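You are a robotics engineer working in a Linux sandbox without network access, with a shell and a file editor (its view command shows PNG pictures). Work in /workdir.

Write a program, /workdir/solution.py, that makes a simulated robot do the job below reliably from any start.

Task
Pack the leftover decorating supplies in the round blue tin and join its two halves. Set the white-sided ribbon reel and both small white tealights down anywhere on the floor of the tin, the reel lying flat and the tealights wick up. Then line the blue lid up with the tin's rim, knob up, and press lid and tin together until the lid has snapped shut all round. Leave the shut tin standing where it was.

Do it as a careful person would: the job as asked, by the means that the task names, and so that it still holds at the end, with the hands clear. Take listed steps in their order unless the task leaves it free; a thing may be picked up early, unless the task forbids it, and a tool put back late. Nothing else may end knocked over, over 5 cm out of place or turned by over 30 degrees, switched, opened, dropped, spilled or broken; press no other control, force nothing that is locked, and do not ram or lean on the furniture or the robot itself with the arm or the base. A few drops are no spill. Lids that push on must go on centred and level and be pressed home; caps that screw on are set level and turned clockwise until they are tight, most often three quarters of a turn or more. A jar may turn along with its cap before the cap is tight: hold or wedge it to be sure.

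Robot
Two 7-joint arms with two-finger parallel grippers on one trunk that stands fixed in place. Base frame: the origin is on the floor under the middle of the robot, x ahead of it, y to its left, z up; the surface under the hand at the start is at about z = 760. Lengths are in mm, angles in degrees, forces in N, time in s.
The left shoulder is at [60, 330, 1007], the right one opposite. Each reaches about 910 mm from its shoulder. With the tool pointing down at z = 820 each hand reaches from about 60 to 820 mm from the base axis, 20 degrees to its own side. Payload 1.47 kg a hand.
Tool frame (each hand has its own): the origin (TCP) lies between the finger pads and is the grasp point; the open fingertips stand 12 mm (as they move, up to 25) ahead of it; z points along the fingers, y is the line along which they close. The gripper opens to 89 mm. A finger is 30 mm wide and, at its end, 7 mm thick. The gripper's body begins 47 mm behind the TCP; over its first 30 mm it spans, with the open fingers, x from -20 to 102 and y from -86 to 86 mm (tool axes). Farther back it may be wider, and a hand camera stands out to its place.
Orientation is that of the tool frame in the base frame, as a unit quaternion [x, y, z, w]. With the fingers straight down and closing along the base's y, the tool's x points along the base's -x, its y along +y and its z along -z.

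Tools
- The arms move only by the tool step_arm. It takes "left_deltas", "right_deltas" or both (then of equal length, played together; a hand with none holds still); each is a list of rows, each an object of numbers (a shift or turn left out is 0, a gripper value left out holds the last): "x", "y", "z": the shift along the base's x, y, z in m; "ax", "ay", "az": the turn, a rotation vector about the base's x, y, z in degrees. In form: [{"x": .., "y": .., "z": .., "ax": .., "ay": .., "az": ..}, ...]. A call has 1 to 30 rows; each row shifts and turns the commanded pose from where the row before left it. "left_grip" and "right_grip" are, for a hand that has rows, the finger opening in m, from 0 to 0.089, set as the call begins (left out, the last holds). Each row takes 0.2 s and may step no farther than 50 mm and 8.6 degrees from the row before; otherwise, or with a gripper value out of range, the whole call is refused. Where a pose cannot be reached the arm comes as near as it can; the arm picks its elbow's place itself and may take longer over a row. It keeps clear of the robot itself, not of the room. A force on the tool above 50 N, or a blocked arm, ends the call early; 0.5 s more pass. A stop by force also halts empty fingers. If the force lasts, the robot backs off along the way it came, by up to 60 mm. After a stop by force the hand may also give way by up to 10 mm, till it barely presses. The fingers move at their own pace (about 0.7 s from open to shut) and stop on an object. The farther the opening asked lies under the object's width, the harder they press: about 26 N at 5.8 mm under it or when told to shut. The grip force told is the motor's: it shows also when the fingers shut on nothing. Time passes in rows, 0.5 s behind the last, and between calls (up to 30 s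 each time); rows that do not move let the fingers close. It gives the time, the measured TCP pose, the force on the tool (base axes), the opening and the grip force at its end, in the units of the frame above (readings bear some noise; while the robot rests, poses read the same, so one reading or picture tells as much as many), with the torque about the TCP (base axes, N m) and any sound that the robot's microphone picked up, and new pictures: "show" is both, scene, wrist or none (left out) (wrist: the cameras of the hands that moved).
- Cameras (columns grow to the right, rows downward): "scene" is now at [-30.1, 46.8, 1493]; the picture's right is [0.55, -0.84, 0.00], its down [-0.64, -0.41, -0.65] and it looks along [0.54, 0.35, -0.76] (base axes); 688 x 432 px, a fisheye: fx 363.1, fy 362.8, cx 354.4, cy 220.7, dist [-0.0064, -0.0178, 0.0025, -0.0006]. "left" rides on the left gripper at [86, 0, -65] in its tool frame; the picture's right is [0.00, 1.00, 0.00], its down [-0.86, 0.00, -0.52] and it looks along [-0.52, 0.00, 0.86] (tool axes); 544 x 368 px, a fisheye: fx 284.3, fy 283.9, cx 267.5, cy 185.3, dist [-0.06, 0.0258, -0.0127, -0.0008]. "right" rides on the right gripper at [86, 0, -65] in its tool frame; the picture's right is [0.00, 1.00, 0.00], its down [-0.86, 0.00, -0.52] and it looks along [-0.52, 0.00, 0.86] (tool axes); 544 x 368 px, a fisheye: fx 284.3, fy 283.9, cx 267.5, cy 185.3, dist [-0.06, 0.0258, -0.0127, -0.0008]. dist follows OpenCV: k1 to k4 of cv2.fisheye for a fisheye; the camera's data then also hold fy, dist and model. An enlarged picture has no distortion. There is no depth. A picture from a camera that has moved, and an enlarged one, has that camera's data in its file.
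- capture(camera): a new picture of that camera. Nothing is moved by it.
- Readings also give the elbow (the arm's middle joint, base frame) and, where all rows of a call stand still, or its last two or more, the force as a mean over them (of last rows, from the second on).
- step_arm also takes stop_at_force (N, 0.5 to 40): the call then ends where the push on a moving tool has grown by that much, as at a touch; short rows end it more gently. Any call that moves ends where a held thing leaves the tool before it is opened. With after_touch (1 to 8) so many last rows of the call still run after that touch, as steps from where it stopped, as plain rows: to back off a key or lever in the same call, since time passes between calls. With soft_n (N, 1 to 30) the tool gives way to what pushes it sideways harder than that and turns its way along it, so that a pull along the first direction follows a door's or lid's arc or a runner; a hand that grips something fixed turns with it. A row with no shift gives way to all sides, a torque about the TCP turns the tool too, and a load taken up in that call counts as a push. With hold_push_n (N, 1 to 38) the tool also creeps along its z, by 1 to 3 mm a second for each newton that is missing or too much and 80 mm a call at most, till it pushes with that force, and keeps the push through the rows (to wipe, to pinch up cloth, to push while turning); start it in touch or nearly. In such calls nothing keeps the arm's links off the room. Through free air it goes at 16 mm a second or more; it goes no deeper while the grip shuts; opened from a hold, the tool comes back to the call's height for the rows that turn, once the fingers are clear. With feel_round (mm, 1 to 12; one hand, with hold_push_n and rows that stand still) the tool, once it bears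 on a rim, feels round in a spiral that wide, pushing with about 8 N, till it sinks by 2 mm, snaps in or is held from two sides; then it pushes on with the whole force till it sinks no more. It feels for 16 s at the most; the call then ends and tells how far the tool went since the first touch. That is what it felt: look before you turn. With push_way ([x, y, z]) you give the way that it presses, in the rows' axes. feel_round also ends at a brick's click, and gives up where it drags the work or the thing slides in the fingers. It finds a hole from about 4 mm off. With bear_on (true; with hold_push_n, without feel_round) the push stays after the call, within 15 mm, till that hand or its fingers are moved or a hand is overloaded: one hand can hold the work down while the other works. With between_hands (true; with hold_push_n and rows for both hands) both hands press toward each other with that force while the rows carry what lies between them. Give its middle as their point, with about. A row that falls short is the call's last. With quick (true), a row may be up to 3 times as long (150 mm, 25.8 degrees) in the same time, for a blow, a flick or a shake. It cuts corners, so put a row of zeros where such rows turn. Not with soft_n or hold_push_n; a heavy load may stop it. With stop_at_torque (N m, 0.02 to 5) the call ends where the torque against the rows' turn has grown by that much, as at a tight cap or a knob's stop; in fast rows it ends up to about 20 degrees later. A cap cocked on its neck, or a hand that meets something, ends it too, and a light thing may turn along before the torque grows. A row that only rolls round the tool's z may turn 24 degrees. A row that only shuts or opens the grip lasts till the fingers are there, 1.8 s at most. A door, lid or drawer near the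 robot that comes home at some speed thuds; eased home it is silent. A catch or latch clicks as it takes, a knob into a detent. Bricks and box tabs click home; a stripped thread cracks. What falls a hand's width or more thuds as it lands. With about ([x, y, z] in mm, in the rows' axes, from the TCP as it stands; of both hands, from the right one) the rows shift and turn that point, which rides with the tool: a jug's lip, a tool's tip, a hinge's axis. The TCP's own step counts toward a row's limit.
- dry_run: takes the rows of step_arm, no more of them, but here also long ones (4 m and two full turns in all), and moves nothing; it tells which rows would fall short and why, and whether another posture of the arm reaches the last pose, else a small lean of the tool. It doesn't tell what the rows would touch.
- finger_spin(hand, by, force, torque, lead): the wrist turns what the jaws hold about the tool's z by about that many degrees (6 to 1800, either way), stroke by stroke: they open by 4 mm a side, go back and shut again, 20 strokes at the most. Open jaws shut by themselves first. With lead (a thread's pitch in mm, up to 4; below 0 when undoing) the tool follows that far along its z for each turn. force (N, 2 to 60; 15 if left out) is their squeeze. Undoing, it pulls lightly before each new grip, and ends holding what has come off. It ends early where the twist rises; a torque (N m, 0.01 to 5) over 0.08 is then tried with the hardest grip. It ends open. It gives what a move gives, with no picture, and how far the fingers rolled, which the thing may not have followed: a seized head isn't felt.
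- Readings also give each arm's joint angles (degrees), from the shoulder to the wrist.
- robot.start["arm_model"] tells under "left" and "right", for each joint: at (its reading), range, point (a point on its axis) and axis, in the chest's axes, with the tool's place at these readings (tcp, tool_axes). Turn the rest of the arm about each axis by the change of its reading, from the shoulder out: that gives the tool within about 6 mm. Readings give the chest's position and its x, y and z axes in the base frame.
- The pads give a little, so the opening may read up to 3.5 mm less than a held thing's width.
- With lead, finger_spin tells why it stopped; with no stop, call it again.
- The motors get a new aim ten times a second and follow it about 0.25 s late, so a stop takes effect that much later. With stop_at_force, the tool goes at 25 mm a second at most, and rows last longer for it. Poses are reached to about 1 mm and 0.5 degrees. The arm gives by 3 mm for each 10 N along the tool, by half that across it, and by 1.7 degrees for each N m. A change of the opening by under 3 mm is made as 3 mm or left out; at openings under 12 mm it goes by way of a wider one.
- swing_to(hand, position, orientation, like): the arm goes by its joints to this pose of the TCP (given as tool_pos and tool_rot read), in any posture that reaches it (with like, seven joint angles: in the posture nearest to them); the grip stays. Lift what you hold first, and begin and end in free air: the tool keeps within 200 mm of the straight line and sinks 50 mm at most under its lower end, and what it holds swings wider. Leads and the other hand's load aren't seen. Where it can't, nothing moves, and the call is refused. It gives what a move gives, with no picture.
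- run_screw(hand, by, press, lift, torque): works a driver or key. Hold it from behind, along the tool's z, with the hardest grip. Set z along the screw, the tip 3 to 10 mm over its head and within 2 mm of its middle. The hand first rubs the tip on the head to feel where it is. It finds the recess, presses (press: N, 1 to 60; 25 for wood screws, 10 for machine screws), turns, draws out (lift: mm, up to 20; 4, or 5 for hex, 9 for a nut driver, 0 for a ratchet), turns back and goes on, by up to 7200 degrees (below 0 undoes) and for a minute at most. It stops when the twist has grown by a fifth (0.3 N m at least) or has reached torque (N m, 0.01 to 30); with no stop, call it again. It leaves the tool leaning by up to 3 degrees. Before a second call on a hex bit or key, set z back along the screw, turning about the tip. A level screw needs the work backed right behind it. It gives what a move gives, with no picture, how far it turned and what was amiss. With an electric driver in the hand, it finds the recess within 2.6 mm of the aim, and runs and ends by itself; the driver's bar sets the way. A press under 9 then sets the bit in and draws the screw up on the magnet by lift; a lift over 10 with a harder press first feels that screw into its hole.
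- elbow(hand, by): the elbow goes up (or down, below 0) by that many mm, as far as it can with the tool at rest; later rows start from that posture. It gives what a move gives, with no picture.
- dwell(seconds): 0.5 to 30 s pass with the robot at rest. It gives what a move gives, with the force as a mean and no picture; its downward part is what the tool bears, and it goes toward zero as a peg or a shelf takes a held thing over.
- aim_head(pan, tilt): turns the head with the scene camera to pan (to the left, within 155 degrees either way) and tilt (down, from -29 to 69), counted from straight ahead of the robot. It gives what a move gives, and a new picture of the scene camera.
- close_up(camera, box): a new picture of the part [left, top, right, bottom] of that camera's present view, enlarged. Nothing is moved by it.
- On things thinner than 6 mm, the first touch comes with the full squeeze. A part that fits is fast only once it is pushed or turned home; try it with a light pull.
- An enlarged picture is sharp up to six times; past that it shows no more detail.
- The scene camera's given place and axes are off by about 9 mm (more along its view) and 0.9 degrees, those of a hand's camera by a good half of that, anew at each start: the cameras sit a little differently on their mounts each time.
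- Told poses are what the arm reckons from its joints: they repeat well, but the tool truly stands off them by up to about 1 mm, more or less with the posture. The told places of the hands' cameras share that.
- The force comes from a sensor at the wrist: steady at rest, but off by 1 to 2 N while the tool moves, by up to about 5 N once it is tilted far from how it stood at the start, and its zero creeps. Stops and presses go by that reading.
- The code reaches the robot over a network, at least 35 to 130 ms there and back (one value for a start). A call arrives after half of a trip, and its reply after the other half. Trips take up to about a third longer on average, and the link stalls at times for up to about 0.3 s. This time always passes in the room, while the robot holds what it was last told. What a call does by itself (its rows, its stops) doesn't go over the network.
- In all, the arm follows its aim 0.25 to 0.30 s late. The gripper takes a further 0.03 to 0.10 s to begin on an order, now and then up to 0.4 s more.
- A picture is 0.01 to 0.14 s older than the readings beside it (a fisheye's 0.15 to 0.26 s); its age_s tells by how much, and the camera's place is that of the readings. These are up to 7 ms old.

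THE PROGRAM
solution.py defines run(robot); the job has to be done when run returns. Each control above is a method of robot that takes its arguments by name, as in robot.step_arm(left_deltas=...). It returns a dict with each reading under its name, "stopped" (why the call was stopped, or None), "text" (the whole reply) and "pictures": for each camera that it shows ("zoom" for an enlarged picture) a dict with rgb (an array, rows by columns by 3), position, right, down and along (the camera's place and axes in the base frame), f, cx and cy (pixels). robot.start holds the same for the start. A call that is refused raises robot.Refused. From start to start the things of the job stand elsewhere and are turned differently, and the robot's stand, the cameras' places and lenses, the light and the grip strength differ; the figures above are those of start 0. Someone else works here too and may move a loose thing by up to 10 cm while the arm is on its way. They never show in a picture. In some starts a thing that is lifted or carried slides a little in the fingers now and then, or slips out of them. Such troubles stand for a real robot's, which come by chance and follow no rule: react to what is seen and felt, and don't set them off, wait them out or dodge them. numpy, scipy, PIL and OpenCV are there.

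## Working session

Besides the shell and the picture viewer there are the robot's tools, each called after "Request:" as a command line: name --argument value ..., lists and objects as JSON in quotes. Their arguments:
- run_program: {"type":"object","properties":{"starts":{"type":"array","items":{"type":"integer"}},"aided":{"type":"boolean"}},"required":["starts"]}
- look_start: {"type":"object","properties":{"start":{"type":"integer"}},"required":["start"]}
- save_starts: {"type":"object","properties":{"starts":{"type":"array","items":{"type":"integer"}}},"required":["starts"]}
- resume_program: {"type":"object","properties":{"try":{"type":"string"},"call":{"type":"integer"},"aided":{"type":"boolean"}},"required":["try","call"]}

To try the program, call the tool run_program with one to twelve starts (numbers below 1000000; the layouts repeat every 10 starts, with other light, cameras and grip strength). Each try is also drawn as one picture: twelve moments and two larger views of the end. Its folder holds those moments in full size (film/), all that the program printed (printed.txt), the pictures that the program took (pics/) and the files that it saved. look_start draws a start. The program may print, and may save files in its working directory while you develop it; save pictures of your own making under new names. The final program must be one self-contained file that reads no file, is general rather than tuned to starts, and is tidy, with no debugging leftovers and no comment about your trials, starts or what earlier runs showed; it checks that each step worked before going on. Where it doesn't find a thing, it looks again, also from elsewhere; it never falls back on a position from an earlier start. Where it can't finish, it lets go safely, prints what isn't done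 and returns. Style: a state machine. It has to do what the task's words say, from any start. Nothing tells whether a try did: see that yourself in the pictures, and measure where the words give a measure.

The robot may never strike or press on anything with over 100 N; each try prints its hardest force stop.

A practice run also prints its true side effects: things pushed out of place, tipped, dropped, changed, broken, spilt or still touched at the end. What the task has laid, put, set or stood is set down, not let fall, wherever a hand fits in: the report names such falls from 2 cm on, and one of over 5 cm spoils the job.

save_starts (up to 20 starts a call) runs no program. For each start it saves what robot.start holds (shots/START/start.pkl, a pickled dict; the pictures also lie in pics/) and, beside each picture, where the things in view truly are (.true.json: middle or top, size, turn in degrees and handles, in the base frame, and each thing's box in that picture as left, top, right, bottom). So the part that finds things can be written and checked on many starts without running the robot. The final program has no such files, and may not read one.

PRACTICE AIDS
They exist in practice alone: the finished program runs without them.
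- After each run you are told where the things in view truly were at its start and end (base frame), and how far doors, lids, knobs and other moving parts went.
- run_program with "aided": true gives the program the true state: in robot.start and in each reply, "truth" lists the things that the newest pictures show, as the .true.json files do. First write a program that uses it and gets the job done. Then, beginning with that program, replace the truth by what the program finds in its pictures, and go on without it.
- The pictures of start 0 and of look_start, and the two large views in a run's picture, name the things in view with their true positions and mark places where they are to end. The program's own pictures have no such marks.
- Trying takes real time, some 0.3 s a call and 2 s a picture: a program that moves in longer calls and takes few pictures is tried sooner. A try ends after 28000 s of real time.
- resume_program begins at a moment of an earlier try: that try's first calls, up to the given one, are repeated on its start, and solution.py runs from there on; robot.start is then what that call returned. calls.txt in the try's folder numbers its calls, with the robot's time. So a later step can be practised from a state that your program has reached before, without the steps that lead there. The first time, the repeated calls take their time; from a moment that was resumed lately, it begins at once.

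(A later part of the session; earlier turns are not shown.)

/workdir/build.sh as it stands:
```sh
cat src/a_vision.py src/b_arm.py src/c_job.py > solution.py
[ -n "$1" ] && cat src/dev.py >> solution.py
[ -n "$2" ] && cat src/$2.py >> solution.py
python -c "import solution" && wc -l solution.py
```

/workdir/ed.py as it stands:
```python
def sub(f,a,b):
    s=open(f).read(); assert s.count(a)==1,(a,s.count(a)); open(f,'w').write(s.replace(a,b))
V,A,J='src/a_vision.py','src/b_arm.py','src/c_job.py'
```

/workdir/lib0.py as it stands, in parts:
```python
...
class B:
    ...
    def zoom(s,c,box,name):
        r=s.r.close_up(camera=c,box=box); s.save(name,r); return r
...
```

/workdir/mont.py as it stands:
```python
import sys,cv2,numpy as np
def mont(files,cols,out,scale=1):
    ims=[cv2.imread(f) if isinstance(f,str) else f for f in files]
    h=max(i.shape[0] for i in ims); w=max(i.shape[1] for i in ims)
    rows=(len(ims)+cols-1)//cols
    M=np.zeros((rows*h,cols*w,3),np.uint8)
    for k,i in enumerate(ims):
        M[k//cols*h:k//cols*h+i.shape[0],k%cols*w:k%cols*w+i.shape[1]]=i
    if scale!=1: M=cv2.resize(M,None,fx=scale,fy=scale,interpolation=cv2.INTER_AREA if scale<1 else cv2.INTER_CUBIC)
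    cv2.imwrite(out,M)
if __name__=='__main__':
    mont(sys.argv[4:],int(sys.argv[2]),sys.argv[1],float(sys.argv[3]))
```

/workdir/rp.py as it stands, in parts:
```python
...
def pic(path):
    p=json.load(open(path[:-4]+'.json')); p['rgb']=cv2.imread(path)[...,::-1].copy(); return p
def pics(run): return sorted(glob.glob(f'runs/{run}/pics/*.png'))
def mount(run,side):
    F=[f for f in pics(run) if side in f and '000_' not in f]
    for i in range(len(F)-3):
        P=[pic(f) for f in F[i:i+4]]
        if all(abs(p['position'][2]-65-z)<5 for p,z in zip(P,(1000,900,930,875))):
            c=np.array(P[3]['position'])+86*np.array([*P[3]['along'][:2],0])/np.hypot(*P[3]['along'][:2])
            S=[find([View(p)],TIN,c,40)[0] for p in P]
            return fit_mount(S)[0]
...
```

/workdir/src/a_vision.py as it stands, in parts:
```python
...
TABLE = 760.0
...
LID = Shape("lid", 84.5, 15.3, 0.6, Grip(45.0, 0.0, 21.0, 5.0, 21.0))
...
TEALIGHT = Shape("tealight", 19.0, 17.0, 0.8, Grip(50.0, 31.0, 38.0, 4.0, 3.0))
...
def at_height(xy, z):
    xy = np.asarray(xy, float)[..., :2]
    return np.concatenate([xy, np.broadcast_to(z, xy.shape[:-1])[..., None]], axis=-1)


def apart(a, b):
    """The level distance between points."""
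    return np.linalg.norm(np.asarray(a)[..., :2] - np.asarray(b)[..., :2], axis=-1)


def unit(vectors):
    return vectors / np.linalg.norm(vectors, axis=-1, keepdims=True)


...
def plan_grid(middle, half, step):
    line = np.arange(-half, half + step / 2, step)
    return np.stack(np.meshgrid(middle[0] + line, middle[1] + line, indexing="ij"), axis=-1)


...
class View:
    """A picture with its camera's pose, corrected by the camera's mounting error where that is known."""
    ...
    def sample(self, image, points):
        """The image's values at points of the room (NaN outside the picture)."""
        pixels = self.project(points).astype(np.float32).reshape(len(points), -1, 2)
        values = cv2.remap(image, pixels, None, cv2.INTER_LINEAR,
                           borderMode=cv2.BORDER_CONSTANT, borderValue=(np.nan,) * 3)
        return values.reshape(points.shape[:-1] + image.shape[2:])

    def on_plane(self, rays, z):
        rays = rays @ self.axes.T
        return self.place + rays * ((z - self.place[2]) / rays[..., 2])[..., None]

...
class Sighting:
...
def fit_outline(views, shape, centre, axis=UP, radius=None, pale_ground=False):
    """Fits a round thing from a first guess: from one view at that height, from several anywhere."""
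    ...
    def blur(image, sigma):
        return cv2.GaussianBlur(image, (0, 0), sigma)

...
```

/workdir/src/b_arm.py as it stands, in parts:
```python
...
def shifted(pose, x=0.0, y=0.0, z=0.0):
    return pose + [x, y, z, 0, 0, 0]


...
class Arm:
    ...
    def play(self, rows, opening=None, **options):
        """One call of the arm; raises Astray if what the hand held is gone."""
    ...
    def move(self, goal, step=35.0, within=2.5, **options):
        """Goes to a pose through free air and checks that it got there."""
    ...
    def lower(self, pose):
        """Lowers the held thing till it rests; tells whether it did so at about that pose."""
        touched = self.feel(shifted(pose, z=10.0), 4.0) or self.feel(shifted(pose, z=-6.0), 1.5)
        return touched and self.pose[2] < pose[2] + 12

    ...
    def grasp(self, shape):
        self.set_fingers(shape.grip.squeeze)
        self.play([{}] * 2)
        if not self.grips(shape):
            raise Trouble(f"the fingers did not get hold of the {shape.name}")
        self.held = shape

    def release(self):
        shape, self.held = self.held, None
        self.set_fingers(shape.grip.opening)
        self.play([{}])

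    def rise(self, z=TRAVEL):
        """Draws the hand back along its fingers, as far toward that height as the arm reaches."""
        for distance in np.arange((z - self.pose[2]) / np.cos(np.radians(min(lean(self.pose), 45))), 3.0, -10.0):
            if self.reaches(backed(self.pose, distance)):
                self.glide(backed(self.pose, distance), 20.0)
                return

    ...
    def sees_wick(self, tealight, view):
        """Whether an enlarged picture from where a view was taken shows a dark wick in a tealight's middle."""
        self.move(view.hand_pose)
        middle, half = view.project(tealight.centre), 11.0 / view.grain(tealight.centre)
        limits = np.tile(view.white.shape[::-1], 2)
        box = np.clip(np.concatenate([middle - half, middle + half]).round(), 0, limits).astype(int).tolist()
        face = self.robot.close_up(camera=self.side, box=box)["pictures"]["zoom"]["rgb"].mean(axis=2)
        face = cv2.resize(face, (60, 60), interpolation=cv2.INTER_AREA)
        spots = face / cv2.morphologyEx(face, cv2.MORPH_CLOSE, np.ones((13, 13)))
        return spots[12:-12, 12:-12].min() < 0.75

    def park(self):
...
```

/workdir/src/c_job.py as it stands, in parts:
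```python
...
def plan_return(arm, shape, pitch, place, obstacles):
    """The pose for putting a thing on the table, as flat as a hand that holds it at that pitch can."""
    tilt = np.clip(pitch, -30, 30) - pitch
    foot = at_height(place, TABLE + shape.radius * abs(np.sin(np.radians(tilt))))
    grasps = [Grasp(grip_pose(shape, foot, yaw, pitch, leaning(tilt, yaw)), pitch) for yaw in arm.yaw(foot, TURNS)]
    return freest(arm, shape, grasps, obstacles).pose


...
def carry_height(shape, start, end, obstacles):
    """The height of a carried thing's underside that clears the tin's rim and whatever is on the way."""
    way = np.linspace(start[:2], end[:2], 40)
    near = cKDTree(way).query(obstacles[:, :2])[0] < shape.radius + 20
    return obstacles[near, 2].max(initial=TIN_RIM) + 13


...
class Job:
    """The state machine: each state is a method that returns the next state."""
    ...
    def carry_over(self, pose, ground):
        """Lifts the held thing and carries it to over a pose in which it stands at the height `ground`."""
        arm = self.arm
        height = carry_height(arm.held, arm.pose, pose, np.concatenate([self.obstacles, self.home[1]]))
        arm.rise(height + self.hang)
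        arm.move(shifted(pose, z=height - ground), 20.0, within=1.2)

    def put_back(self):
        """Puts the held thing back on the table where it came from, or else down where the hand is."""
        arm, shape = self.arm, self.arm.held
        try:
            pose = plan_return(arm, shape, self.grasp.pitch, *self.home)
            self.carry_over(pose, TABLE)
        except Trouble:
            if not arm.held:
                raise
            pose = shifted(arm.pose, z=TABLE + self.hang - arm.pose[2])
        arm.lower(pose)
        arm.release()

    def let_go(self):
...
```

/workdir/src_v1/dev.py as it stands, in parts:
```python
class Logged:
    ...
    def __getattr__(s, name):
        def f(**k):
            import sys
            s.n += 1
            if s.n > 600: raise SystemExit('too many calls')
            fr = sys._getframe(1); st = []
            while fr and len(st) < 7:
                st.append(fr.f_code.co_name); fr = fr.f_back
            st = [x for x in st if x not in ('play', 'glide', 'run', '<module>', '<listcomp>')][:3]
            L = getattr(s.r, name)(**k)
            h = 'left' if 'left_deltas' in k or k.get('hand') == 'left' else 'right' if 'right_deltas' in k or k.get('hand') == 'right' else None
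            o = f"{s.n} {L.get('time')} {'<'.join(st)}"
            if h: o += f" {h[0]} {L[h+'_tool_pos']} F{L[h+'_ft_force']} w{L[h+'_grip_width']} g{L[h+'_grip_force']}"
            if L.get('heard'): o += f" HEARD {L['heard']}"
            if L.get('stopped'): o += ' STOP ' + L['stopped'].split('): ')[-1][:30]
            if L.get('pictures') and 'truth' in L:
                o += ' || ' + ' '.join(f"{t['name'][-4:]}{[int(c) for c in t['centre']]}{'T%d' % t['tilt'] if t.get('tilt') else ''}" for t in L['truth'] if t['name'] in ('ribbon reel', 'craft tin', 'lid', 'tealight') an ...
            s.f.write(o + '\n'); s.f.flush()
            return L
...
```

```bash
cd /workdir; for s in 1 2 4 7; do echo == $s; grep -n -A22 "grasp<pick" runs/020_start$s/log.txt | grep -B2 -A14 "turn_over" | head -34 | cut -d'-' -f2- | cut -c1-210; done
```

```text
== 1
0.4, 0.2] w38.0 g27.5
0.4, 0.3] w38.0 g27.2
50 99.2 rise<turn_over l [514.4, 331.0, 930.7] F[-0.2, 0.0, -0.3] w38.0 g27.5
51 103.4 move<turn_over l [420.1, 18.0, 959.6] F[-0.1, -0.1, -0.1] w38.0 g27.4
52 106.8 move<turn_over r [421.3, -128.2, 961.0] F[-0.2, -0.1, 0.5] w50.2 g0.1
53 109.0 move<turn_over r [419.5, -49.8, 959.8] F[0.0, -0.1, 0.6] w50.2 g0.1
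54 109.8 move<turn_over r [420.5, -48.8, 959.8] F[0.0, -0.2, 0.6] w50.2 g0.3
55 113.6 feel<turn_over r [420.4, -18.4, 960.5] F[0.1, -0.1, 0.5] w50.2 g0.1
56 116.0 set_fingers<grasp<turn_over r [420.2, -18.6, 960.0] F[0.9, -1.8, 0.5] w38.0 g27.1
57 117.0 grasp<turn_over<_run_code r [420.2, -18.6, 960.0] F[1.0, -1.6, 0.6] w38.0 g27.3
58 119.5 set_fingers<release<turn_over l [419.2, 19.1, 961.3] F[-0.4, 0.0, -0.2] w49.5 g0.1
59 120.3 release<turn_over<_run_code l [419.1, 19.1, 961.4] F[-0.5, -0.1, -0.1] w49.5 g0.0
60 123.1 move<turn_over l [420.6, 128.4, 957.7] F[-0.2, -0.6, -0.2] w49.5 g0.0
61 125.7 park<use<turn_over l [329.8, 420.0, 1000.5] F[0.0, -0.3, 0.1] w49.5 g0.1
62 132.2 feel<lower<put_back r [418.2, -18.0, 856.7] F[-0.1, -0.3, 0.6] w38.0 g26.6 STOP the arm was blocked (forearm o
63 133.8 set_fingers<release<put_back r [418.3, -18.1, 857.0] F[-0.1, -0.3, 0.5] w49.5 g0.3
64 134.6 release<put_back<set_down r [418.3, -18.2, 857.0] F[-0.2, -0.2, 0.5] w49.5 g0.2
65 135.5 rise<set_down r [417.4, -22.5, 858.8] F[-0.1, -0.3, 0.3] w49.5 g0.5 STOP the arm was blocked (hand on s
66 136.5 rise<park<lookouts r [416.4, -33.2, 862.9] F[-0.3, 0.1, 0.2] w49.5 g0.1 STOP the arm was blocked (hand on s
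67 140.2 park<lookouts<search_for r [329.6, -419.6, 1000.7] F[0.0, 0.1, 0.2] w49.5 g0.0 HEARD thud
68 141.2 lookouts<search_for<search || reel[332, 281, 771] ight[324, -337, 768] ight[585, -82, 768]  tin[456, 97, 785] lid[460, -140, 777]
69 143.6 move<survey r [315.1, -323.2, 929.4] F[-0.1, 0.2, 0.3] w88.4 g0.1
70 144.4 look<survey<_run_code r [315.1, -323.7, 929.6] F[-0.1, 0.1, 0.2] w88.4 g0.0 || reel[332, 281, 771] ight[324, -337, 768] ight[585, -82, 768]  tin[456, 97, 785] lid[460, -140, 777]
71 145.5 move<look_round<survey r [264.0, -334.0, 929.5] F[0.0, 0.1, 0.0] w88.4 g0.0
-
336.4, 787.3] F[-0.3, -0.2, 0.3] w38.0 g27.2
336.4, 787.3] F[-0.3, 0.0, 0.3] w38.0 g27.4
88 170.7 rise<carry_over<set_down r [323.2, -336.9, 850.2] F[-0.1, 0.0, 0.0] w38.0 g27.2
== 2
118.3, 790.5] F[0.4, 0.2, 0.2] w37.7 g24.2
118.3, 790.5] F[0.1, -0.2, 0.3] w37.7 g24.0
50 98.4 rise<turn_over r [623.5, -117.9, 929.5] F[0.0, -0.1, -0.4] w37.7 g24.3
51 102.8 move<turn_over r [420.5, -20.9, 964.3] F[-0.2, -0.5, 0.3] w37.7 g24.5
52 103.6 move<turn_over r [419.9, -20.4, 963.1] F[0.2, -0.3, 1.1] w37.7 g24.8
53 107.8 move<turn_over l [417.9, 129.3, 959.2] F[1.5, 2.0, 1.7] w49.9 g0.0
54 110.1 move<turn_over l [419.9, 48.2, 960.6] F[1.5, 2.0, 2.0] w49.9 g0.1
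55 113.7 feel<turn_over l [419.8, 18.2, 960.4] F[1.6, 2.3, 1.6] w49.9 g0.1
56 115.5 set_fingers<grasp<turn_over l [420.5, 18.6, 959.5] F[2.7, 2.9, 1.8] w37.7 g24.1
57 116.5 grasp<turn_over<_run_code l [420.4, 18.6, 959.5] F[2.8, 3.2, 1.7] w37.7 g24.3
58 119.0 set_fingers<release<turn_over r [419.6, -20.9, 966.2] F[-0.1, -0.6, 0.9] w49.7 g0.0
59 119.8 release<turn_over<_run_code r [419.6, -20.9, 966.2] F[-0.1, -0.4, 0.8] w49.7 g0.0
60 122.6 move<turn_over r [419.2, -129.3, 974.5] F[-0.5, -0.5, 0.6] w49.7 g0.0
61 123.4 move<turn_over r [420.8, -129.4, 978.8] F[-0.2, -0.7, 0.8] w49.7 g0.0
62 125.9 park<use<turn_over r [329.6, -420.2, 1000.2] F[0.3, 0.3, 0.1] w49.7 g0.0
63 131.0 feel<lower<put_back l [419.9, 18.2, 878.3] F[1.6, 2.2, 2.4] w37.7 g24.7 STOP the force on the tool changed 
64 132.6 set_fingers<release<put_back l [418.9, 15.9, 882.3] F[1.8, -2.5, 9.6] w47.5 g0.0
65 133.3 release<put_back<set_down l [418.9, 16.0, 882.3] F[1.8, -2.4, 9.6] w47.5 g0.1
66 134.7 rise<set_down l [418.3, 82.8, 882.2] F[2.0, -2.7, 11.1] w47.5 g0.0
67 136.8 rise<park<lookouts l [421.6, 152.7, 878.3] F[1.4, 1.6, 1.4] w49.7 g0.3
68 139.6 park<lookouts<search_for l [330.4, 419.8, 999.9] F[0.2, 0.2, -0.3] w49.7 g0.0 HEARD thud
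69 140.6 lookouts<search_for<search || reel[539, 423, 771] ight[456, 243, 768] ight[540, 310, 768]T180  tin[485, 108, 785] lid[510, -140, 777]
70 144.5 move<survey l [551.1, 318.1, 931.1] F[0.1, 0.1, 0.0] w88.3 g0.1
71 146.0 look<survey<_run_code l [550.8, 317.1, 930.5] F[0.0, -0.4, 0.0] w88.3 g0.1 || reel[539, 423, 771] ight[456, 243, 768] ight[540, 310, 768]T180  tin[485, 108, 785] lid[510, -140, 777]
-
0.3, 0.0] w37.7 g23.9
0.2, -0.1] w37.7 g24.1
89 172.4 rise<carry_over<set_down l [538.0, 309.9, 858.2] F[0.7, -0.4, -0.3] w37.7 g24.4
90 175.4 move<carry_over<set_down l [464.3, 99.3, 858.7] F[0.1, -0.1, 0.0] w37.7 g24.2
== 4
0.2, 0.5] w37.5 g22.0
0.2, 0.5] w37.5 g21.7
50 98.7 rise<turn_over l [702.6, 38.2, 929.3] F[0.1, 0.2, -0.6] w37.5 g21.7
51 103.2 move<turn_over l [419.9, 20.9, 963.8] F[0.0, 0.1, -0.5] w37.5 g21.6
52 106.6 move<turn_over r [421.5, -128.4, 959.2] F[-0.7, 3.0, 1.9] w50.0 g0.1
53 108.8 move<turn_over r [419.9, -49.0, 960.2] F[-0.4, 2.6, 2.5] w50.0 g0.1
54 112.7 feel<turn_over r [419.3, -18.2, 960.2] F[-0.7, 3.1, 2.2] w50.0 g0.1
55 114.3 set_fingers<grasp<turn_over r [419.8, -18.8, 959.6] F[-0.8, 3.1, 1.9] w37.5 g21.7
56 115.3 grasp<turn_over<_run_code r [419.8, -18.8, 959.6] F[-1.1, 2.7, 1.9] w37.5 g21.5
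57 116.9 set_fingers<release<turn_over l [419.2, 20.8, 963.9] F[0.3, 0.1, 0.0] w49.7 g0.0
58 117.8 release<turn_over<_run_code l [419.2, 20.8, 963.8] F[0.4, 0.1, -0.2] w49.7 g0.0
59 120.6 move<turn_over l [420.6, 129.8, 978.6] F[0.4, -0.1, 0.0] w49.7 g0.1
60 123.2 park<use<turn_over l [329.6, 420.3, 1000.1] F[-0.5, -0.5, 0.4] w49.7 g0.1
61 129.8 feel<lower<put_back r [420.0, -19.0, 843.6] F[-0.9, 3.1, 1.9] w37.5 g21.8
62 131.6 feel<lower<put_back r [419.7, -18.3, 828.3] F[-1.2, 2.9, 2.8] w37.5 g21.7 STOP the force on the tool changed 
63 133.2 set_fingers<release<put_back r [418.5, -15.8, 832.7] F[0.3, 6.8, 9.5] w48.1 g0.1
64 134.1 release<put_back<set_down r [418.5, -15.8, 832.7] F[0.3, 7.3, 9.5] w48.1 g0.1
65 136.1 rise<set_down r [418.9, -154.0, 832.4] F[-0.9, 6.2, 7.5] w48.3 g0.0
66 137.1 rise<park<lookouts r [420.1, -184.3, 832.5] F[-1.3, 4.9, 5.3] w48.9 g0.1
67 140.0 park<lookouts<search_for r [330.4, -419.8, 999.8] F[0.3, -0.1, 0.1] w49.7 g0.1
68 141.1 lookouts<search_for<search || reel[441, 322, 771] ight[600, 249, 768] ight[420, -165, 779]T90  tin[563, 24, 785] lid[560, -190, 777]
69 145.5 move<survey l [617.8, 253.1, 931.3] F[0.0, -0.1, 0.1] w88.3 g0.1
70 147.2 look<survey<_run_code l [617.7, 251.7, 929.9] F[0.0, -0.1, 0.1] w88.3 g0.1 || reel[441, 322, 771] ight[600, 249, 768] ight[420, -165, 779]T90  tin[563, 24, 785] lid[560, -190, 777]
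71 148.5 move<look_round<survey l [540.0, 258.4, 930.8] F[-0.1, 0.2, 0.2] w88.3 g0.0
-
0.1, -0.2, 0.2] w38.1 g21.6
0.1, -0.2, 0.2] w38.1 g22.3
== 7
0.2, -0.2, 0.4] w37.5 g16.3
0.2, -0.3, 0.2] w37.5 g16.7
50 98.1 rise<turn_over l [597.2, 220.3, 929.1] F[0.0, 0.0, -0.3] w37.5 g17.0
51 102.3 move<turn_over l [421.2, 18.5, 960.4] F[-0.3, 0.1, -0.3] w37.5 g16.1
52 103.2 move<turn_over l [420.2, 18.4, 960.5] F[-0.2, 0.0, -0.2] w37.5 g15.9
53 106.7 move<turn_over r [421.6, -128.8, 960.5] F[0.1, -0.2, 0.1] w50.1 g0.1
54 109.1 move<turn_over r [419.6, -48.6, 959.8] F[0.2, -0.3, 0.0] w50.1 g0.1
55 112.8 feel<turn_over r [418.9, -19.0, 960.1] F[0.2, -0.2, 0.1] w50.1 g0.0
56 114.7 set_fingers<grasp<turn_over r [419.4, -19.3, 959.6] F[0.4, -0.2, 0.2] w37.5 g16.3
57 115.7 grasp<turn_over<_run_code r [419.3, -19.3, 959.7] F[0.5, -0.3, 0.1] w37.5 g16.3
58 117.4 set_fingers<release<turn_over l [420.5, 18.2, 960.1] F[0.0, 0.0, 0.2] w49.6 g0.0
59 118.2 release<turn_over<_run_code l [420.5, 18.2, 960.0] F[-0.1, -0.1, 0.1] w49.6 g0.0
60 121.3 move<turn_over l [420.0, 128.7, 960.2] F[-0.1, -0.2, -0.3] w49.6 g0.2
61 123.9 park<use<turn_over l [330.1, 419.9, 1000.1] F[0.0, 0.1, 0.1] w49.6 g0.1
62 130.6 feel<lower<put_back r [416.5, -18.7, 855.6] F[0.4, -0.3, 0.0] w37.5 g16.6 STOP the arm was blocked (forearm o
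63 132.3 set_fingers<release<put_back r [416.1, -18.3, 856.2] F[0.0, -0.1, -0.2] w49.6 g0.4
64 133.1 release<put_back<set_down r [416.1, -18.3, 856.2] F[-0.1, -0.3, -0.1] w49.6 g0.1
65 134.2 rise<set_down r [415.2, -24.4, 858.0] F[0.1, -0.4, 0.4] w49.6 g0.0 STOP the arm was blocked (hand on s
66 135.4 rise<park<lookouts r [414.7, -50.3, 860.2] F[-0.2, -0.1, -0.6] w49.6 g0.2 STOP the arm was blocked (hand on s
67 138.3 park<lookouts<search_for r [330.0, -420.4, 999.8] F[-0.3, 0.2, -0.2] w49.6 g0.0 HEARD thud, thud, thud
68 139.4 lookouts<search_for<search || reel[485, 347, 771] ight[-123, -844, 8] ight[670, -50, 768]  tin[508, 22, 785] lid[510, -190, 777]
69 143.8 move<survey r [641.1, -59.5, 930.4] F[0.3, 0.2, 0.6] w88.8 g0.0
70 144.7 look<survey<_run_code r [640.4, -60.4, 929.7] F[-0.2, 0.1, 0.1] w88.8 g0.1 || reel[485, 347, 771] ight[-123, -844, 8] ight[670, -50, 768]  tin[508, 22, 785] lid[510, -190, 777]
71 145.9 move<look_round<survey r [596.1, -83.4, 930.4] F[-0.3, 0.0, 0.1] w88.8 g0.1
-
49.4, 786.6] F[-0.4, 0.0, 0.2] w37.5 g16.8
49.4, 786.6] F[-0.4, 0.1, 0.2] w37.5 g16.9
88 176.8 rise<carry_over<set_down r [670.4, -49.9, 849.6] F[-0.2, 0.3, -0.4] w37.5 g17.3
```

```bash
cd /workdir && cat > wk.py <<'EOF'
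import sys,glob,cv2,numpy as np
from mont import mont
def score(rgb):
    face=rgb.mean(axis=2)
    face = cv2.resize(face, (60, 60), interpolation=cv2.INTER_AREA)
    spots = face / cv2.morphologyEx(face, cv2.MORPH_CLOSE, np.ones((13, 13)))
    return spots[12:-12, 12:-12].min()
ims=[]
for r in sys.argv[1:]:
  for f in sorted(glob.glob(f'runs/{r}/pics/*zoom*.png')):
    im=cv2.imread(f); s=score(im.astype(float))
    im=cv2.resize(im,(150,150)); cv2.putText(im,f'{f.split("/")[1][-6:]} {f.split("/")[3][:3]} {s:.2f}',(2,12),0,.4,(0,0,255),1); ims.append(im)
print(len(ims))
mont(ims[:48],8,'v/a.png',1)
EOF
python wk.py 020_start2 020_start1 019_start0 018_start13 018_start5
```

```text
27
```

View /workdir/v/a.png

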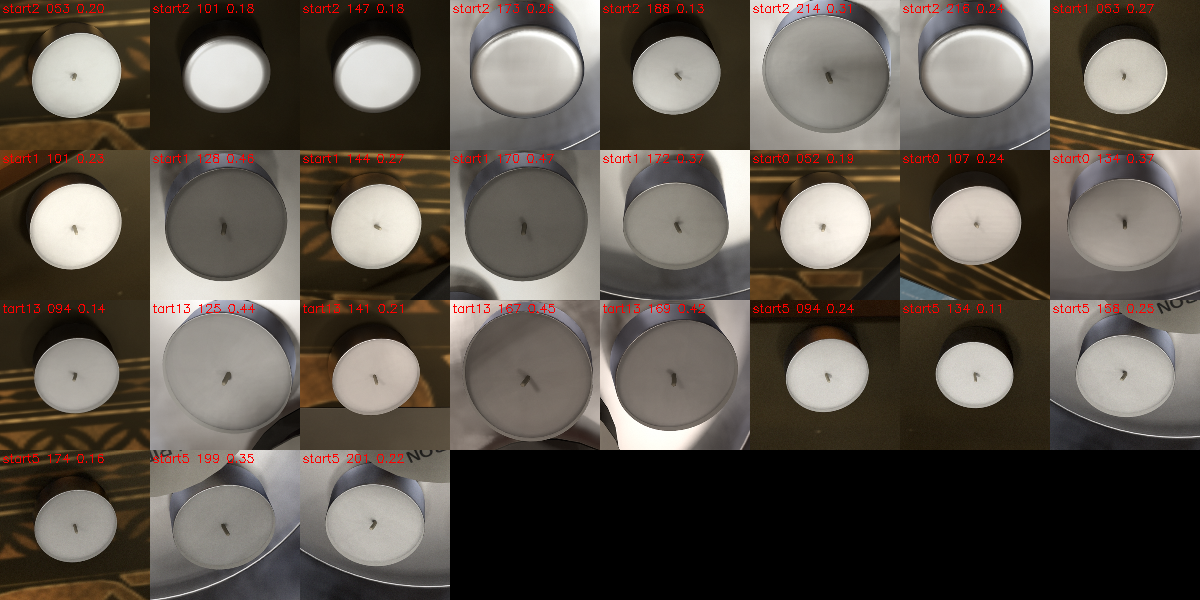

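```bash
cd /workdir && cat runs/020_start2/pics/101_zoom.json; echo; cat runs/020_start2/pics/09*_left.json | tail -1 | cut -c1-600; python - <<'EOF'
from ed import *
sub(A,'''        face = self.robot.close_up(camera=self.side, box=box)["pictures"]["zoom"]["rgb"].mean(axis=2)
        face = cv2.resize(face, (60, 60), interpolation=cv2.INTER_AREA)
        spots = face / cv2.morphologyEx(face, cv2.MORPH_CLOSE, np.ones((13, 13)))
        return spots[12:-12, 12:-12].min() < 0.75
''','''        zoom = View(self.robot.close_up(camera=self.side, box=box)["pictures"]["zoom"])
        zoom.place, zoom.axes = view.place, view.axes @ view.told_axes.T @ zoom.axes
        face = zoom.sample(zoom.white, at_height(plan_grid(tealight.centre, 9.0, 0.25), tealight.centre[2]))
        face = cv2.blur(np.nan_to_num(face, nan=255.0), (3, 3))
        spots = face / cv2.morphologyEx(face, cv2.MORPH_CLOSE, np.ones((21, 21)))
        return spots.min() < 0.8
''')
sub(J,'''        arm, shape = self.arm, self.arm.held
        try:
            pose = plan_return(arm, shape, self.grasp.pitch, *self.home)
            self.carry_over(pose, TABLE)
        except Trouble:
            if not arm.held:
                raise
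            pose = shifted(arm.pose, z=TABLE + self.hang - arm.pose[2])
        arm.lower(pose)
        arm.release()
''','''        arm, (place, obstacles) = self.arm, self.home
        if apart(arm.shoulder, place) > REACH:
            place = arm.pose
        self.home = arm.pose, obstacles
        pose = plan_return(arm, arm.held, self.grasp.pitch, place, obstacles)
        self.carry_over(pose, TABLE)
        arm.lower(pose)
        arm.release()
''')
EOF
grep -n "830" src/c_job.py
```

```text
{"position": [432.7, 247.2, 994.6], "right": [-0.2084, 0.978, -0.0032], "down": [0.837, 0.18, 0.5168], "along": [0.5061, 0.105, -0.8561], "f": 2029.4, "cx": -35.7, "cy": 365.1, "age_s": 0.196}
{"position": [469.0, 289.3, 995.7], "right": [-0.3164, 0.9486, 0.0045], "down": [0.8151, 0.2695, 0.5129], "along": [0.4853, 0.1659, -0.8585], "f": 284.3, "cx": 267.5, "cy": 185.3, "fy": 283.9, "dist": [-0.06, 0.0258, -0.0127, -0.0008], "model": "fisheye", "age_s": 0.172}{"position": [396.3, 287.0, 994.4], "right": [-0.3002, 0.9538, -0.0049], "down": [0.8161, 0.2595, 0.5165], "along": [0.4939, 0.1511, -0.8563], "f": 284.3, "cx": 267.5, "cy": 185.3, "fy": 283.9, "dist": [-0.06, 0.0258, -0.0127, -0.0008], "model": "fisheye", "age_s": 0.187}{"position": [440.7, 320.1, 994.5], "right": [-0.3959, 0.
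340:                if missed < 2 and apart(self.nearer_arm(seen.centre).shoulder, seen.centre) < 830:
```

```bash
cd /workdir && python - <<'EOF'
from ed import *
sub(A,'''        zoom = View(self.robot.close_up(camera=self.side, box=box)["pictures"]["zoom"])
        zoom.place, zoom.axes = view.place, view.axes @ view.told_axes.T @ zoom.axes
''','''        zoom = View(self.robot.close_up(camera=self.side, box=box)["pictures"]["zoom"], self.mount)
''')
sub(J,'''        arm, (place, obstacles) = self.arm, self.home
        if apart(arm.shoulder, place) > REACH:
            place = arm.pose
        self.home = arm.pose, obstacles
        pose = plan_return(arm, arm.held, self.grasp.pitch, place, obstacles)
        self.carry_over(pose, TABLE)
        arm.lower(pose)
''','''        arm, (place, obstacles) = self.arm, self.home
        try:
            pose = plan_return(arm, arm.held, self.grasp.pitch, place, obstacles)
            self.carry_over(pose, TABLE)
        except Trouble:
            if not arm.held:
                raise
            pose = plan_return(arm, arm.held, self.grasp.pitch, arm.pose, obstacles)
            self.carry_over(pose, TABLE)
        arm.lower(pose)
''')
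EOF
sh build.sh dev flip
cat > wk2.py <<'EOF'
import sys,glob,re,cv2,numpy as np
from rp import *
ims=[]
for r in sys.argv[1:]:
  M={}
  F=pics(r)
  for i,f in enumerate(F):
    if 'zoom' not in f: continue
    p=pic(f)
    src=[g for g in F[:i] if ('left' in g or 'right' in g) and np.linalg.norm(np.array(json.load(open(g[:-4]+'.json'))['position'])-p['position'])<3][-1]
    side='left' if 'left' in src else 'right'
    if side not in M: M[side]=mount(r,side)
    v=View(pic(src),M[side]); z=View(p,M[side])
    h,w=z.white.shape
    ray=np.array([(w/2-p['cx'])/p['f'],(h/2-p['cy'])/p['f'],1])
    c=z.on_plane(ray,779)
    S=[fit_outline([v],TEALIGHT,at_height(c,zz),pale_ground=True) for zz in (777,)]
    c=S[0].centre
    face=z.sample(z.white,at_height(plan_grid(c,9,.25),c[2]))
    face = cv2.blur(np.nan_to_num(face, nan=255.0), (3, 3))
    spots = face / cv2.morphologyEx(face, cv2.MORPH_CLOSE, np.ones((21, 21)))
    im=cv2.cvtColor(cv2.resize(face,(120,120)).astype(np.uint8),cv2.COLOR_GRAY2BGR); cv2.putText(im,f'{spots.min():.2f}',(2,12),0,.4,(0,0,255),1); ims.append(im)
mont(ims[:48],10,'v/a.png',1)
EOF
python wk2.py 020_start2 020_start1 019_start0 018_start13 018_start5
```

```text
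1106 solution.py
```

View /workdir/v/a.png

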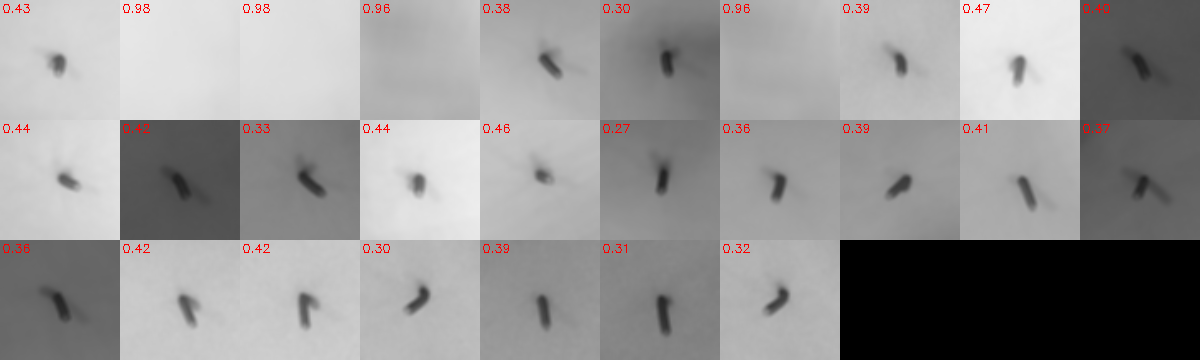

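```bash
cd /workdir && cat > src/butter.py <<'EOF'


class Butter(Job):
    """Practice harness: lets one thing go on its way to the tin, then goes on as usual."""
    MOST_TROUBLES = 5
    dropped = False

    def __init__(self, robot):
        Job.__init__(self, robot)
        rng = np.random.default_rng(int(robot.start['pictures']['scene']['rgb'].sum()) + SEED)
        self.shape, near, far = SCEN[rng.integers(len(SCEN))]
        self.d = rng.uniform(near, far)

    def to_do(self):
        return [LID] if self.shape is LID else Job.to_do(self)

    def search(self):
        if self.dropped and self.shape is not LID and any(s.shape is self.shape for s in self.contents):
            return None
        return Job.search(self)

    def carry_over(self, pose, ground):
        arm = self.arm
        if not self.dropped and arm.held is self.shape:
            self.dropped = True
            height = carry_height(arm.held, arm.pose, pose, np.concatenate([self.obstacles, self.home[1]]))
            arm.rise(height + self.hang)
            way = np.linspace(arm.pose, shifted(pose, z=height - ground), 200)
            at = way[np.argmin(np.abs(apart(way, pose) - self.d))]
            arm.move(at, 20.0)
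            print('DROP', self.shape.name, 'd', round(self.d), 'r', round(apart(at, self.tin.centre)))
            step = unit((way[-1] - way[0])[:2]) * .01 * min(1, self.d / 40)
            arm.play([dict(x=float(step[0]), y=float(step[1]))] * 2 + [{}] * 4, 89.0)
        Job.carry_over(self, pose, ground)


SEED = 0
SCEN = [(TEALIGHT, 0, 1)]


def run(robot):
    Butter(Logged(robot)).run()
EOF
sed -i 's/s.n > 600/s.n > 450/' src/dev.py
sh build.sh dev butter
```

```text
1120 solution.py
```

Request:
run_program --starts '[3,6]' --aided true

```text
start 3: the program ran to its end; ended at 365 s after 192 calls; force stops 0; side effects: none; picture: runs/021_start3/film.png
truly, at the start (base frame, mm): ribbon reel middle [402.0, 129.0, 771.0], turned 175.0 degrees; craft tin top [540.0, -20.0, 764.0], turned -90.0 degrees; tealight middle [601.0, 122.0, 768.0], turned -94.0 degrees; tealight middle [682.0, -61.0, 768.0], turned -7.0 degrees; craft tin middle [540.0, -20.0, 785.0], turned -90.0 degrees; lid middle [510.0, -240.0, 777.0], turned -90.0 degrees; tripod leg middle [671.0, -159.0, 786.0], turned to -0.0 degrees (shut 0.0, open 62.0); table tripod middle [714.0, -216.0, 827.0], turned 8.0 degrees; tripod leg middle [687.0, -282.0, 786.0], turned to -0.0 degrees (shut 0.0, open 62.0)
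truly, at the end (base frame, mm): ribbon reel middle [567.0, -20.0, 775.0], turned 151.0 degrees; craft tin top [540.0, -20.0, 764.0], turned -90.0 degrees; tealight middle [505.0, -42.0, 772.0], turned -61.0 degrees; tealight middle [679.0, -63.0, 768.0], turned 10.0 degrees; craft tin middle [540.0, -20.0, 785.0], turned -90.0 degrees; lid middle [510.0, -240.0, 777.0], turned -90.0 degrees; tripod leg middle [687.0, -282.0, 786.0], turned to -0.0 degrees (shut 0.0, open 62.0)
truly, parts that move: tripod leg turns from 0 (shut) to 62 (open) degrees: -0 at the start, -0 to -0 on the way, -0 at the end; tripod leg turns from 0 (shut) to 62 (open) degrees: -0 at the start, -0 to -0 on the way, -0 at the end; tripod leg turns from 0 (shut) to 62 (open) degrees: -0 at the start, -0 to -0 on the way, -0 at the end; tripod leg turns from 0 (shut) to 62 (open) degrees: -0 at the start, -0 to -0 on the way, -0 at the end
the reel is no longer to be seen at [402. 129.]
the reel lies at [395. 219. 759.], tilted by 0 degrees
took the reel at [395. 219.]
set the reel down at [567. -21.]
took the tealight at [681. -63.]
DROP tealight d 1 r 41
set_down: the tealight slipped out of the fingers
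the tealight lies at [514.  15. 763.], tilted by 3 degrees
took the tealight at [514.  15.]
took the tealight at [600. 122.]
set the tealight down at [504. -42.]
Not done. Still to be put in place: tealight, lid.

start 6: the program ran to its end; ended at 294 s after 163 calls; force stops 0; side effects: tealight was let fall 5 cm into its place; picture: runs/021_start6/film.png
truly, at the start (base frame, mm): ribbon reel middle [466.0, 245.0, 771.0], turned -90.0 degrees; craft tin top [462.0, -18.0, 764.0], turned 36.0 degrees; tealight middle [571.0, 232.0, 768.0], turned -15.0 degrees; tealight middle [645.0, -249.0, 768.0], turned -164.0 degrees; craft tin middle [462.0, -18.0, 785.0], turned 36.0 degrees; lid middle [510.0, -240.0, 777.0], turned -90.0 degrees; tripod leg middle [671.0, -159.0, 786.0], turned to -0.0 degrees (shut 0.0, open 62.0); table tripod middle [714.0, -216.0, 827.0], turned 8.0 degrees; tripod leg middle [687.0, -282.0, 786.0], turned to -0.0 degrees (shut 0.0, open 62.0)
truly, at the end (base frame, mm): ribbon reel middle [438.0, -4.0, 775.0], turned 114.0 degrees; craft tin top [462.0, -18.0, 764.0], turned 36.0 degrees; tealight middle [571.0, 232.0, 768.0], turned -15.0 degrees; tealight middle [503.0, -10.0, 772.0], turned 2.0 degrees; craft tin middle [462.0, -18.0, 785.0], turned 36.0 degrees; lid middle [510.0, -240.0, 777.0], turned -90.0 degrees; tripod leg middle [687.0, -282.0, 786.0], turned to -0.0 degrees (shut 0.0, open 62.0)
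truly, parts that move: tripod leg turns from 0 (shut) to 62 (open) degrees: -0 at the start, -0 to -0 on the way, -0 at the end; tripod leg turns from 0 (shut) to 62 (open) degrees: -0 at the start, -0 to -0 on the way, -0 at the end; tripod leg turns from 0 (shut) to 62 (open) degrees: -0 at the start, -0 to -0 on the way, -0 at the end; tripod leg turns from 0 (shut) to 62 (open) degrees: -0 at the start, -0 to -0 on the way, -0 at the end
took the reel at [464. 246.]
set the reel down at [437.  -4.]
took the tealight at [ 643. -249.]
DROP tealight d 0 r 45
set_down: the tealight slipped out of the fingers
the tealight lies at [504.  12. 762.], tilted by 2 degrees
took the tealight at [504.  12.]
took the tealight at [ 641. -248.]
set the tealight down at [503. -11.]
Not done. Still to be put in place: tealight, lid.
```

```bash
cd /workdir && sed -i 's/^SCEN = .*/SCEN = [(REEL, 30, 140)]/' src/butter.py && sh build.sh dev butter
```

```text
1120 solution.py
```

Request:
run_program --starts '[0,2,5,8]' --aided true

```text
start 0: the program ran to its end; ended at 269 s after 141 calls; force stops 0; side effects: none; picture: runs/022_start0/film.png
truly, at the start (base frame, mm): ribbon reel middle [361.0, 430.0, 771.0], turned 94.0 degrees; craft tin top [495.0, 60.0, 764.0], turned -82.0 degrees; tealight middle [534.0, 462.0, 768.0], turned -170.0 degrees; tealight middle [598.0, -88.0, 768.0], turned -87.0 degrees; craft tin middle [495.0, 60.0, 785.0], turned -82.0 degrees; lid middle [460.0, -140.0, 777.0], turned -90.0 degrees; table tripod middle [664.0, -116.0, 827.0], turned 8.0 degrees; tripod leg middle [621.0, -59.0, 786.0], turned to -0.0 degrees (shut 0.0, open 62.0); tripod leg middle [637.0, -182.0, 786.0], turned to -0.0 degrees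 (shut 0.0, open 62.0); tripod leg middle [736.0, -106.0, 786.0], turned to -0.0 degrees (shut 0.0, open 62.0)
truly, at the end (base frame, mm): ribbon reel middle [523.0, 59.0, 775.0], turned -52.0 degrees; craft tin top [495.0, 60.0, 764.0], turned -82.0 degrees; tealight middle [534.0, 462.0, 768.0], turned -170.0 degrees; tealight middle [598.0, -88.0, 768.0], turned -87.0 degrees; craft tin middle [495.0, 60.0, 785.0], turned -82.0 degrees; lid middle [460.0, -140.0, 777.0], turned -90.0 degrees; polishing cloth middle [678.0, 483.0, 761.0], its own corners [[571.0, 580.0, 761.0], [579.0, 383.0, 761.0], [778.0, 390.0, 761.0], [770.0, 587.0, 761.0]], 100% lying open; tripod leg middle [637.0, -182.0, 786.0], turned to -0.0 degrees (shut 0.0, open 62.0); border sticker pack middle [681.0, -559.0, 765.0], turned -126.0 degrees
truly, parts that move: tripod leg turns from 0 (shut) to 62 (open) degrees: -0 at the start, -0 to -0 on the way, -0 at the end; tripod leg turns from 0 (shut) to 62 (open) degrees: -0 at the start, -0 to -0 on the way, -0 at the end; tripod leg turns from 0 (shut) to 62 (open) degrees: -0 at the start, -0 to -0 on the way, -0 at the end; tripod leg turns from 0 (shut) to 62 (open) degrees: -0 at the start, -0 to -0 on the way, -0 at the end
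took the reel at [361. 430.]
DROP reel d 136 r 127
set_down: the reel slipped out of the fingers
the reel lies at [469. 184. 759.], tilted by 0 degrees
pick: the hand touched something on its way to the reel
retrieve: no reel is to be seen near [495.  60.]
the reel lies at [469. 184. 760.], tilted by 0 degrees
pick: the hand touched something on its way to the reel
took the reel at [469. 184.]
set the reel down at [522.  60.]
Not done. Still to be put in place: tealight, tealight, lid.

start 2: the program ran to its end; ended at 238 s after 122 calls; force stops 0; side effects: none; picture: runs/022_start2/film.png
truly, at the start (base frame, mm): ribbon reel middle [539.0, 423.0, 771.0], turned -90.0 degrees; craft tin top [494.0, 95.0, 764.0], turned -111.0 degrees; tealight middle [456.0, 243.0, 768.0], turned 81.0 degrees; tealight middle [649.0, -117.0, 768.0], turned -101.0 degrees; craft tin middle [494.0, 95.0, 785.0], turned -111.0 degrees; lid middle [510.0, -140.0, 777.0], turned -90.0 degrees; tripod leg middle [671.0, -59.0, 786.0], turned to -0.0 degrees (shut 0.0, open 62.0); table tripod middle [714.0, -116.0, 827.0], turned 8.0 degrees; tripod leg middle [687.0, -182.0, 786.0], turned to -0.0 degrees (shut 0.0, open 62.0)
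truly, at the end (base frame, mm): ribbon reel middle [520.0, 95.0, 775.0], turned 64.0 degrees; craft tin top [494.0, 95.0, 764.0], turned -111.0 degrees; tealight middle [456.0, 243.0, 768.0], turned 81.0 degrees; tealight middle [649.0, -117.0, 768.0], turned -101.0 degrees; craft tin middle [494.0, 95.0, 785.0], turned -111.0 degrees; lid middle [510.0, -140.0, 777.0], turned -90.0 degrees
truly, parts that move: tripod leg turns from 0 (shut) to 62 (open) degrees: -0 at the start, -0 to -0 on the way, -0 at the end; tripod leg turns from 0 (shut) to 62 (open) degrees: -0 at the start, -0 to -0 on the way, -0 at the end; tripod leg turns from 0 (shut) to 62 (open) degrees: -0 at the start, -0 to -0 on the way, -0 at the end; tripod leg turns from 0 (shut) to 62 (open) degrees: -0 at the start, -0 to -0 on the way, -0 at the end
took the reel at [538. 423.]
DROP reel d 97 r 102
set_down: the reel slipped out of the fingers
the reel lies at [522. 187. 791.], tilted by 51 degrees
took the reel at [522. 187.]
took the reel at [536. 423.]
set the reel down at [520.  95.]
Not done. Still to be put in place: tealight, tealight, lid.

start 5: the program ran to its end; ended at 236 s after 120 calls; force stops 0; side effects: none; picture: runs/022_start5/film.png
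truly, at the start (base frame, mm): ribbon reel middle [496.0, 182.0, 771.0], turned 92.0 degrees; craft tin top [449.0, -17.0, 764.0], turned 37.0 degrees; tealight middle [372.0, 259.0, 768.0], turned 13.0 degrees; tealight middle [636.0, 69.0, 768.0], turned -10.0 degrees; craft tin middle [449.0, -17.0, 785.0], turned 37.0 degrees; lid middle [510.0, -240.0, 777.0], turned -90.0 degrees; tripod leg middle [671.0, -159.0, 786.0], turned to -0.0 degrees (shut 0.0, open 62.0); table tripod middle [714.0, -216.0, 827.0], turned 8.0 degrees; tripod leg middle [687.0, -282.0, 786.0], turned to -0.0 degrees (shut 0.0, open 62.0); tripod leg middle [786.0, -206.0, 786.0], turned to -0.0 degrees (shut 0.0, open 62.0)
truly, at the end (base frame, mm): ribbon reel middle [426.0, -3.0, 775.0], turned -87.0 degrees; craft tin top [449.0, -17.0, 764.0], turned 37.0 degrees; tealight middle [372.0, 259.0, 768.0], turned 13.0 degrees; tealight middle [636.0, 69.0, 768.0], turned -10.0 degrees; craft tin middle [449.0, -17.0, 785.0], turned 37.0 degrees; lid middle [510.0, -240.0, 777.0], turned -90.0 degrees; tripod leg middle [687.0, -282.0, 786.0], turned to -0.0 degrees (shut 0.0, open 62.0)
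truly, parts that move: tripod leg turns from 0 (shut) to 62 (open) degrees: -0 at the start, -0 to -0 on the way, -0 at the end; tripod leg turns from 0 (shut) to 62 (open) degrees: -0 at the start, -0 to -0 on the way, -0 at the end; tripod leg turns from 0 (shut) to 62 (open) degrees: -0 at the start, -0 to -0 on the way, -0 at the end; tripod leg turns from 0 (shut) to 62 (open) degrees: -0 at the start, -0 to -0 on the way, -0 at the end
took the reel at [496. 182.]
DROP reel d 50 r 60
set_down: the reel slipped out of the fingers
the reel lies at [444.  43. 796.], tilted by 54 degrees
took the reel at [444.  43.]
took the reel at [498. 182.]
set the reel down at [426.  -4.]
Not done. Still to be put in place: tealight, tealight, lid.

start 8: the program ran to its end; ended at 229 s after 122 calls; force stops 0; side effects: none; picture: runs/022_start8/film.png
truly, at the start (base frame, mm): ribbon reel middle [500.0, 359.0, 771.0], turned -87.0 degrees; craft tin top [486.0, 11.0, 764.0], turned -89.0 degrees; tealight middle [546.0, 259.0, 768.0], turned 81.0 degrees; tealight middle [700.0, -269.0, 768.0], turned -91.0 degrees; craft tin middle [486.0, 11.0, 785.0], turned -89.0 degrees; lid middle [560.0, -240.0, 777.0], turned -90.0 degrees
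truly, at the end (base frame, mm): ribbon reel middle [513.0, 10.0, 775.0], turned -122.0 degrees; craft tin top [486.0, 11.0, 764.0], turned -89.0 degrees; tealight middle [546.0, 259.0, 768.0], turned 81.0 degrees; tealight middle [700.0, -269.0, 768.0], turned -91.0 degrees; craft tin middle [486.0, 11.0, 785.0], turned -89.0 degrees; lid middle [560.0, -240.0, 777.0], turned -90.0 degrees
truly, parts that move: tripod leg turns from 0 (shut) to 62 (open) degrees: -0 at the start, -0 to -0 on the way, -0 at the end; tripod leg turns from 0 (shut) to 62 (open) degrees: -0 at the start, -0 to -0 on the way, -0 at the end; tripod leg turns from 0 (shut) to 62 (open) degrees: -0 at the start, -0 to -0 on the way, -0 at the end; tripod leg turns from 0 (shut) to 62 (open) degrees: -0 at the start, -0 to -0 on the way, -0 at the end
took the reel at [500. 359.]
DROP reel d 72 r 76
set_down: the reel slipped out of the fingers
the reel lies at [510.  81. 810.], tilted by 0 degrees
took the reel at [510.  81.]
took the reel at [500. 358.]
set the reel down at [514.  11.]
Not done. Still to be put in place: tealight, tealight, lid.
```

```bash
cd /workdir && grep -n "pick\|STOP" runs/022_start0/log.txt | cut -d: -f2- | cut -c1-150 | sed -n 8,50p; ls runs/022_start0; sed -n 72,76p runs/022_start0/calls.txt | cut -c1-300
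```

```text
66 129.9 move<pick l [468.7, 183.3, 890.1] F[0.6, 0.1, -0.1] w88.7 g0.2
67 133.8 feel<pick l [469.3, 185.2, 822.0] F[0.1, 0.6, 1.1] w88.7 g0.6 STOP the force on the tool changed 
97 186.3 move<pick l [468.7, 183.9, 892.0] F[0.2, 0.3, -0.3] w88.7 g0.1
98 190.2 feel<pick l [469.1, 183.7, 822.2] F[0.5, 0.8, 0.8] w88.7 g0.5 STOP the force on the tool changed 
119 225.2 move<pick l [468.4, 183.7, 892.6] F[0.1, 0.1, 0.1] w88.7 g0.2
120 228.9 feel<pick l [469.9, 183.5, 819.0] F[0.2, 0.3, 0.3] w88.7 g0.1
121 229.8 look<pick<_run_code l [469.9, 183.5, 819.3] F[0.3, 0.3, 0.4] w88.7 g0.0 || reel[469, 184, 771] ight[534, 462, 768] ight[598, -88, 768]  tin[
122 230.6 move<pick l [469.1, 183.4, 819.1] F[0.1, 0.4, 0.2] w88.7 g0.1
123 235.1 feel<pick l [469.3, 183.8, 781.0] F[0.3, 0.5, 0.2] w88.7 g0.2
124 237.3 set_fingers<grasp<pick l [469.4, 183.7, 782.2] F[-0.5, 0.8, 2.6] w64.4 g8.6
125 238.4 grasp<pick<_run_code l [469.5, 183.7, 782.1] F[-0.3, 0.9, 2.7] w64.4 g9.2
130 249.8 feel<lower<set_down l [522.5, 59.3, 786.3] F[0.5, 0.4, 0.5] w64.4 g8.0 STOP the force on the tool changed 
calls.txt
film
film.png
log.txt
pics
printed.txt
solution.py
72 139.7 s step_arm
73 140.8 s step_arm
74 141.6 s step_arm
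75 142.7 s step_arm
76 143.6 s step_arm
```

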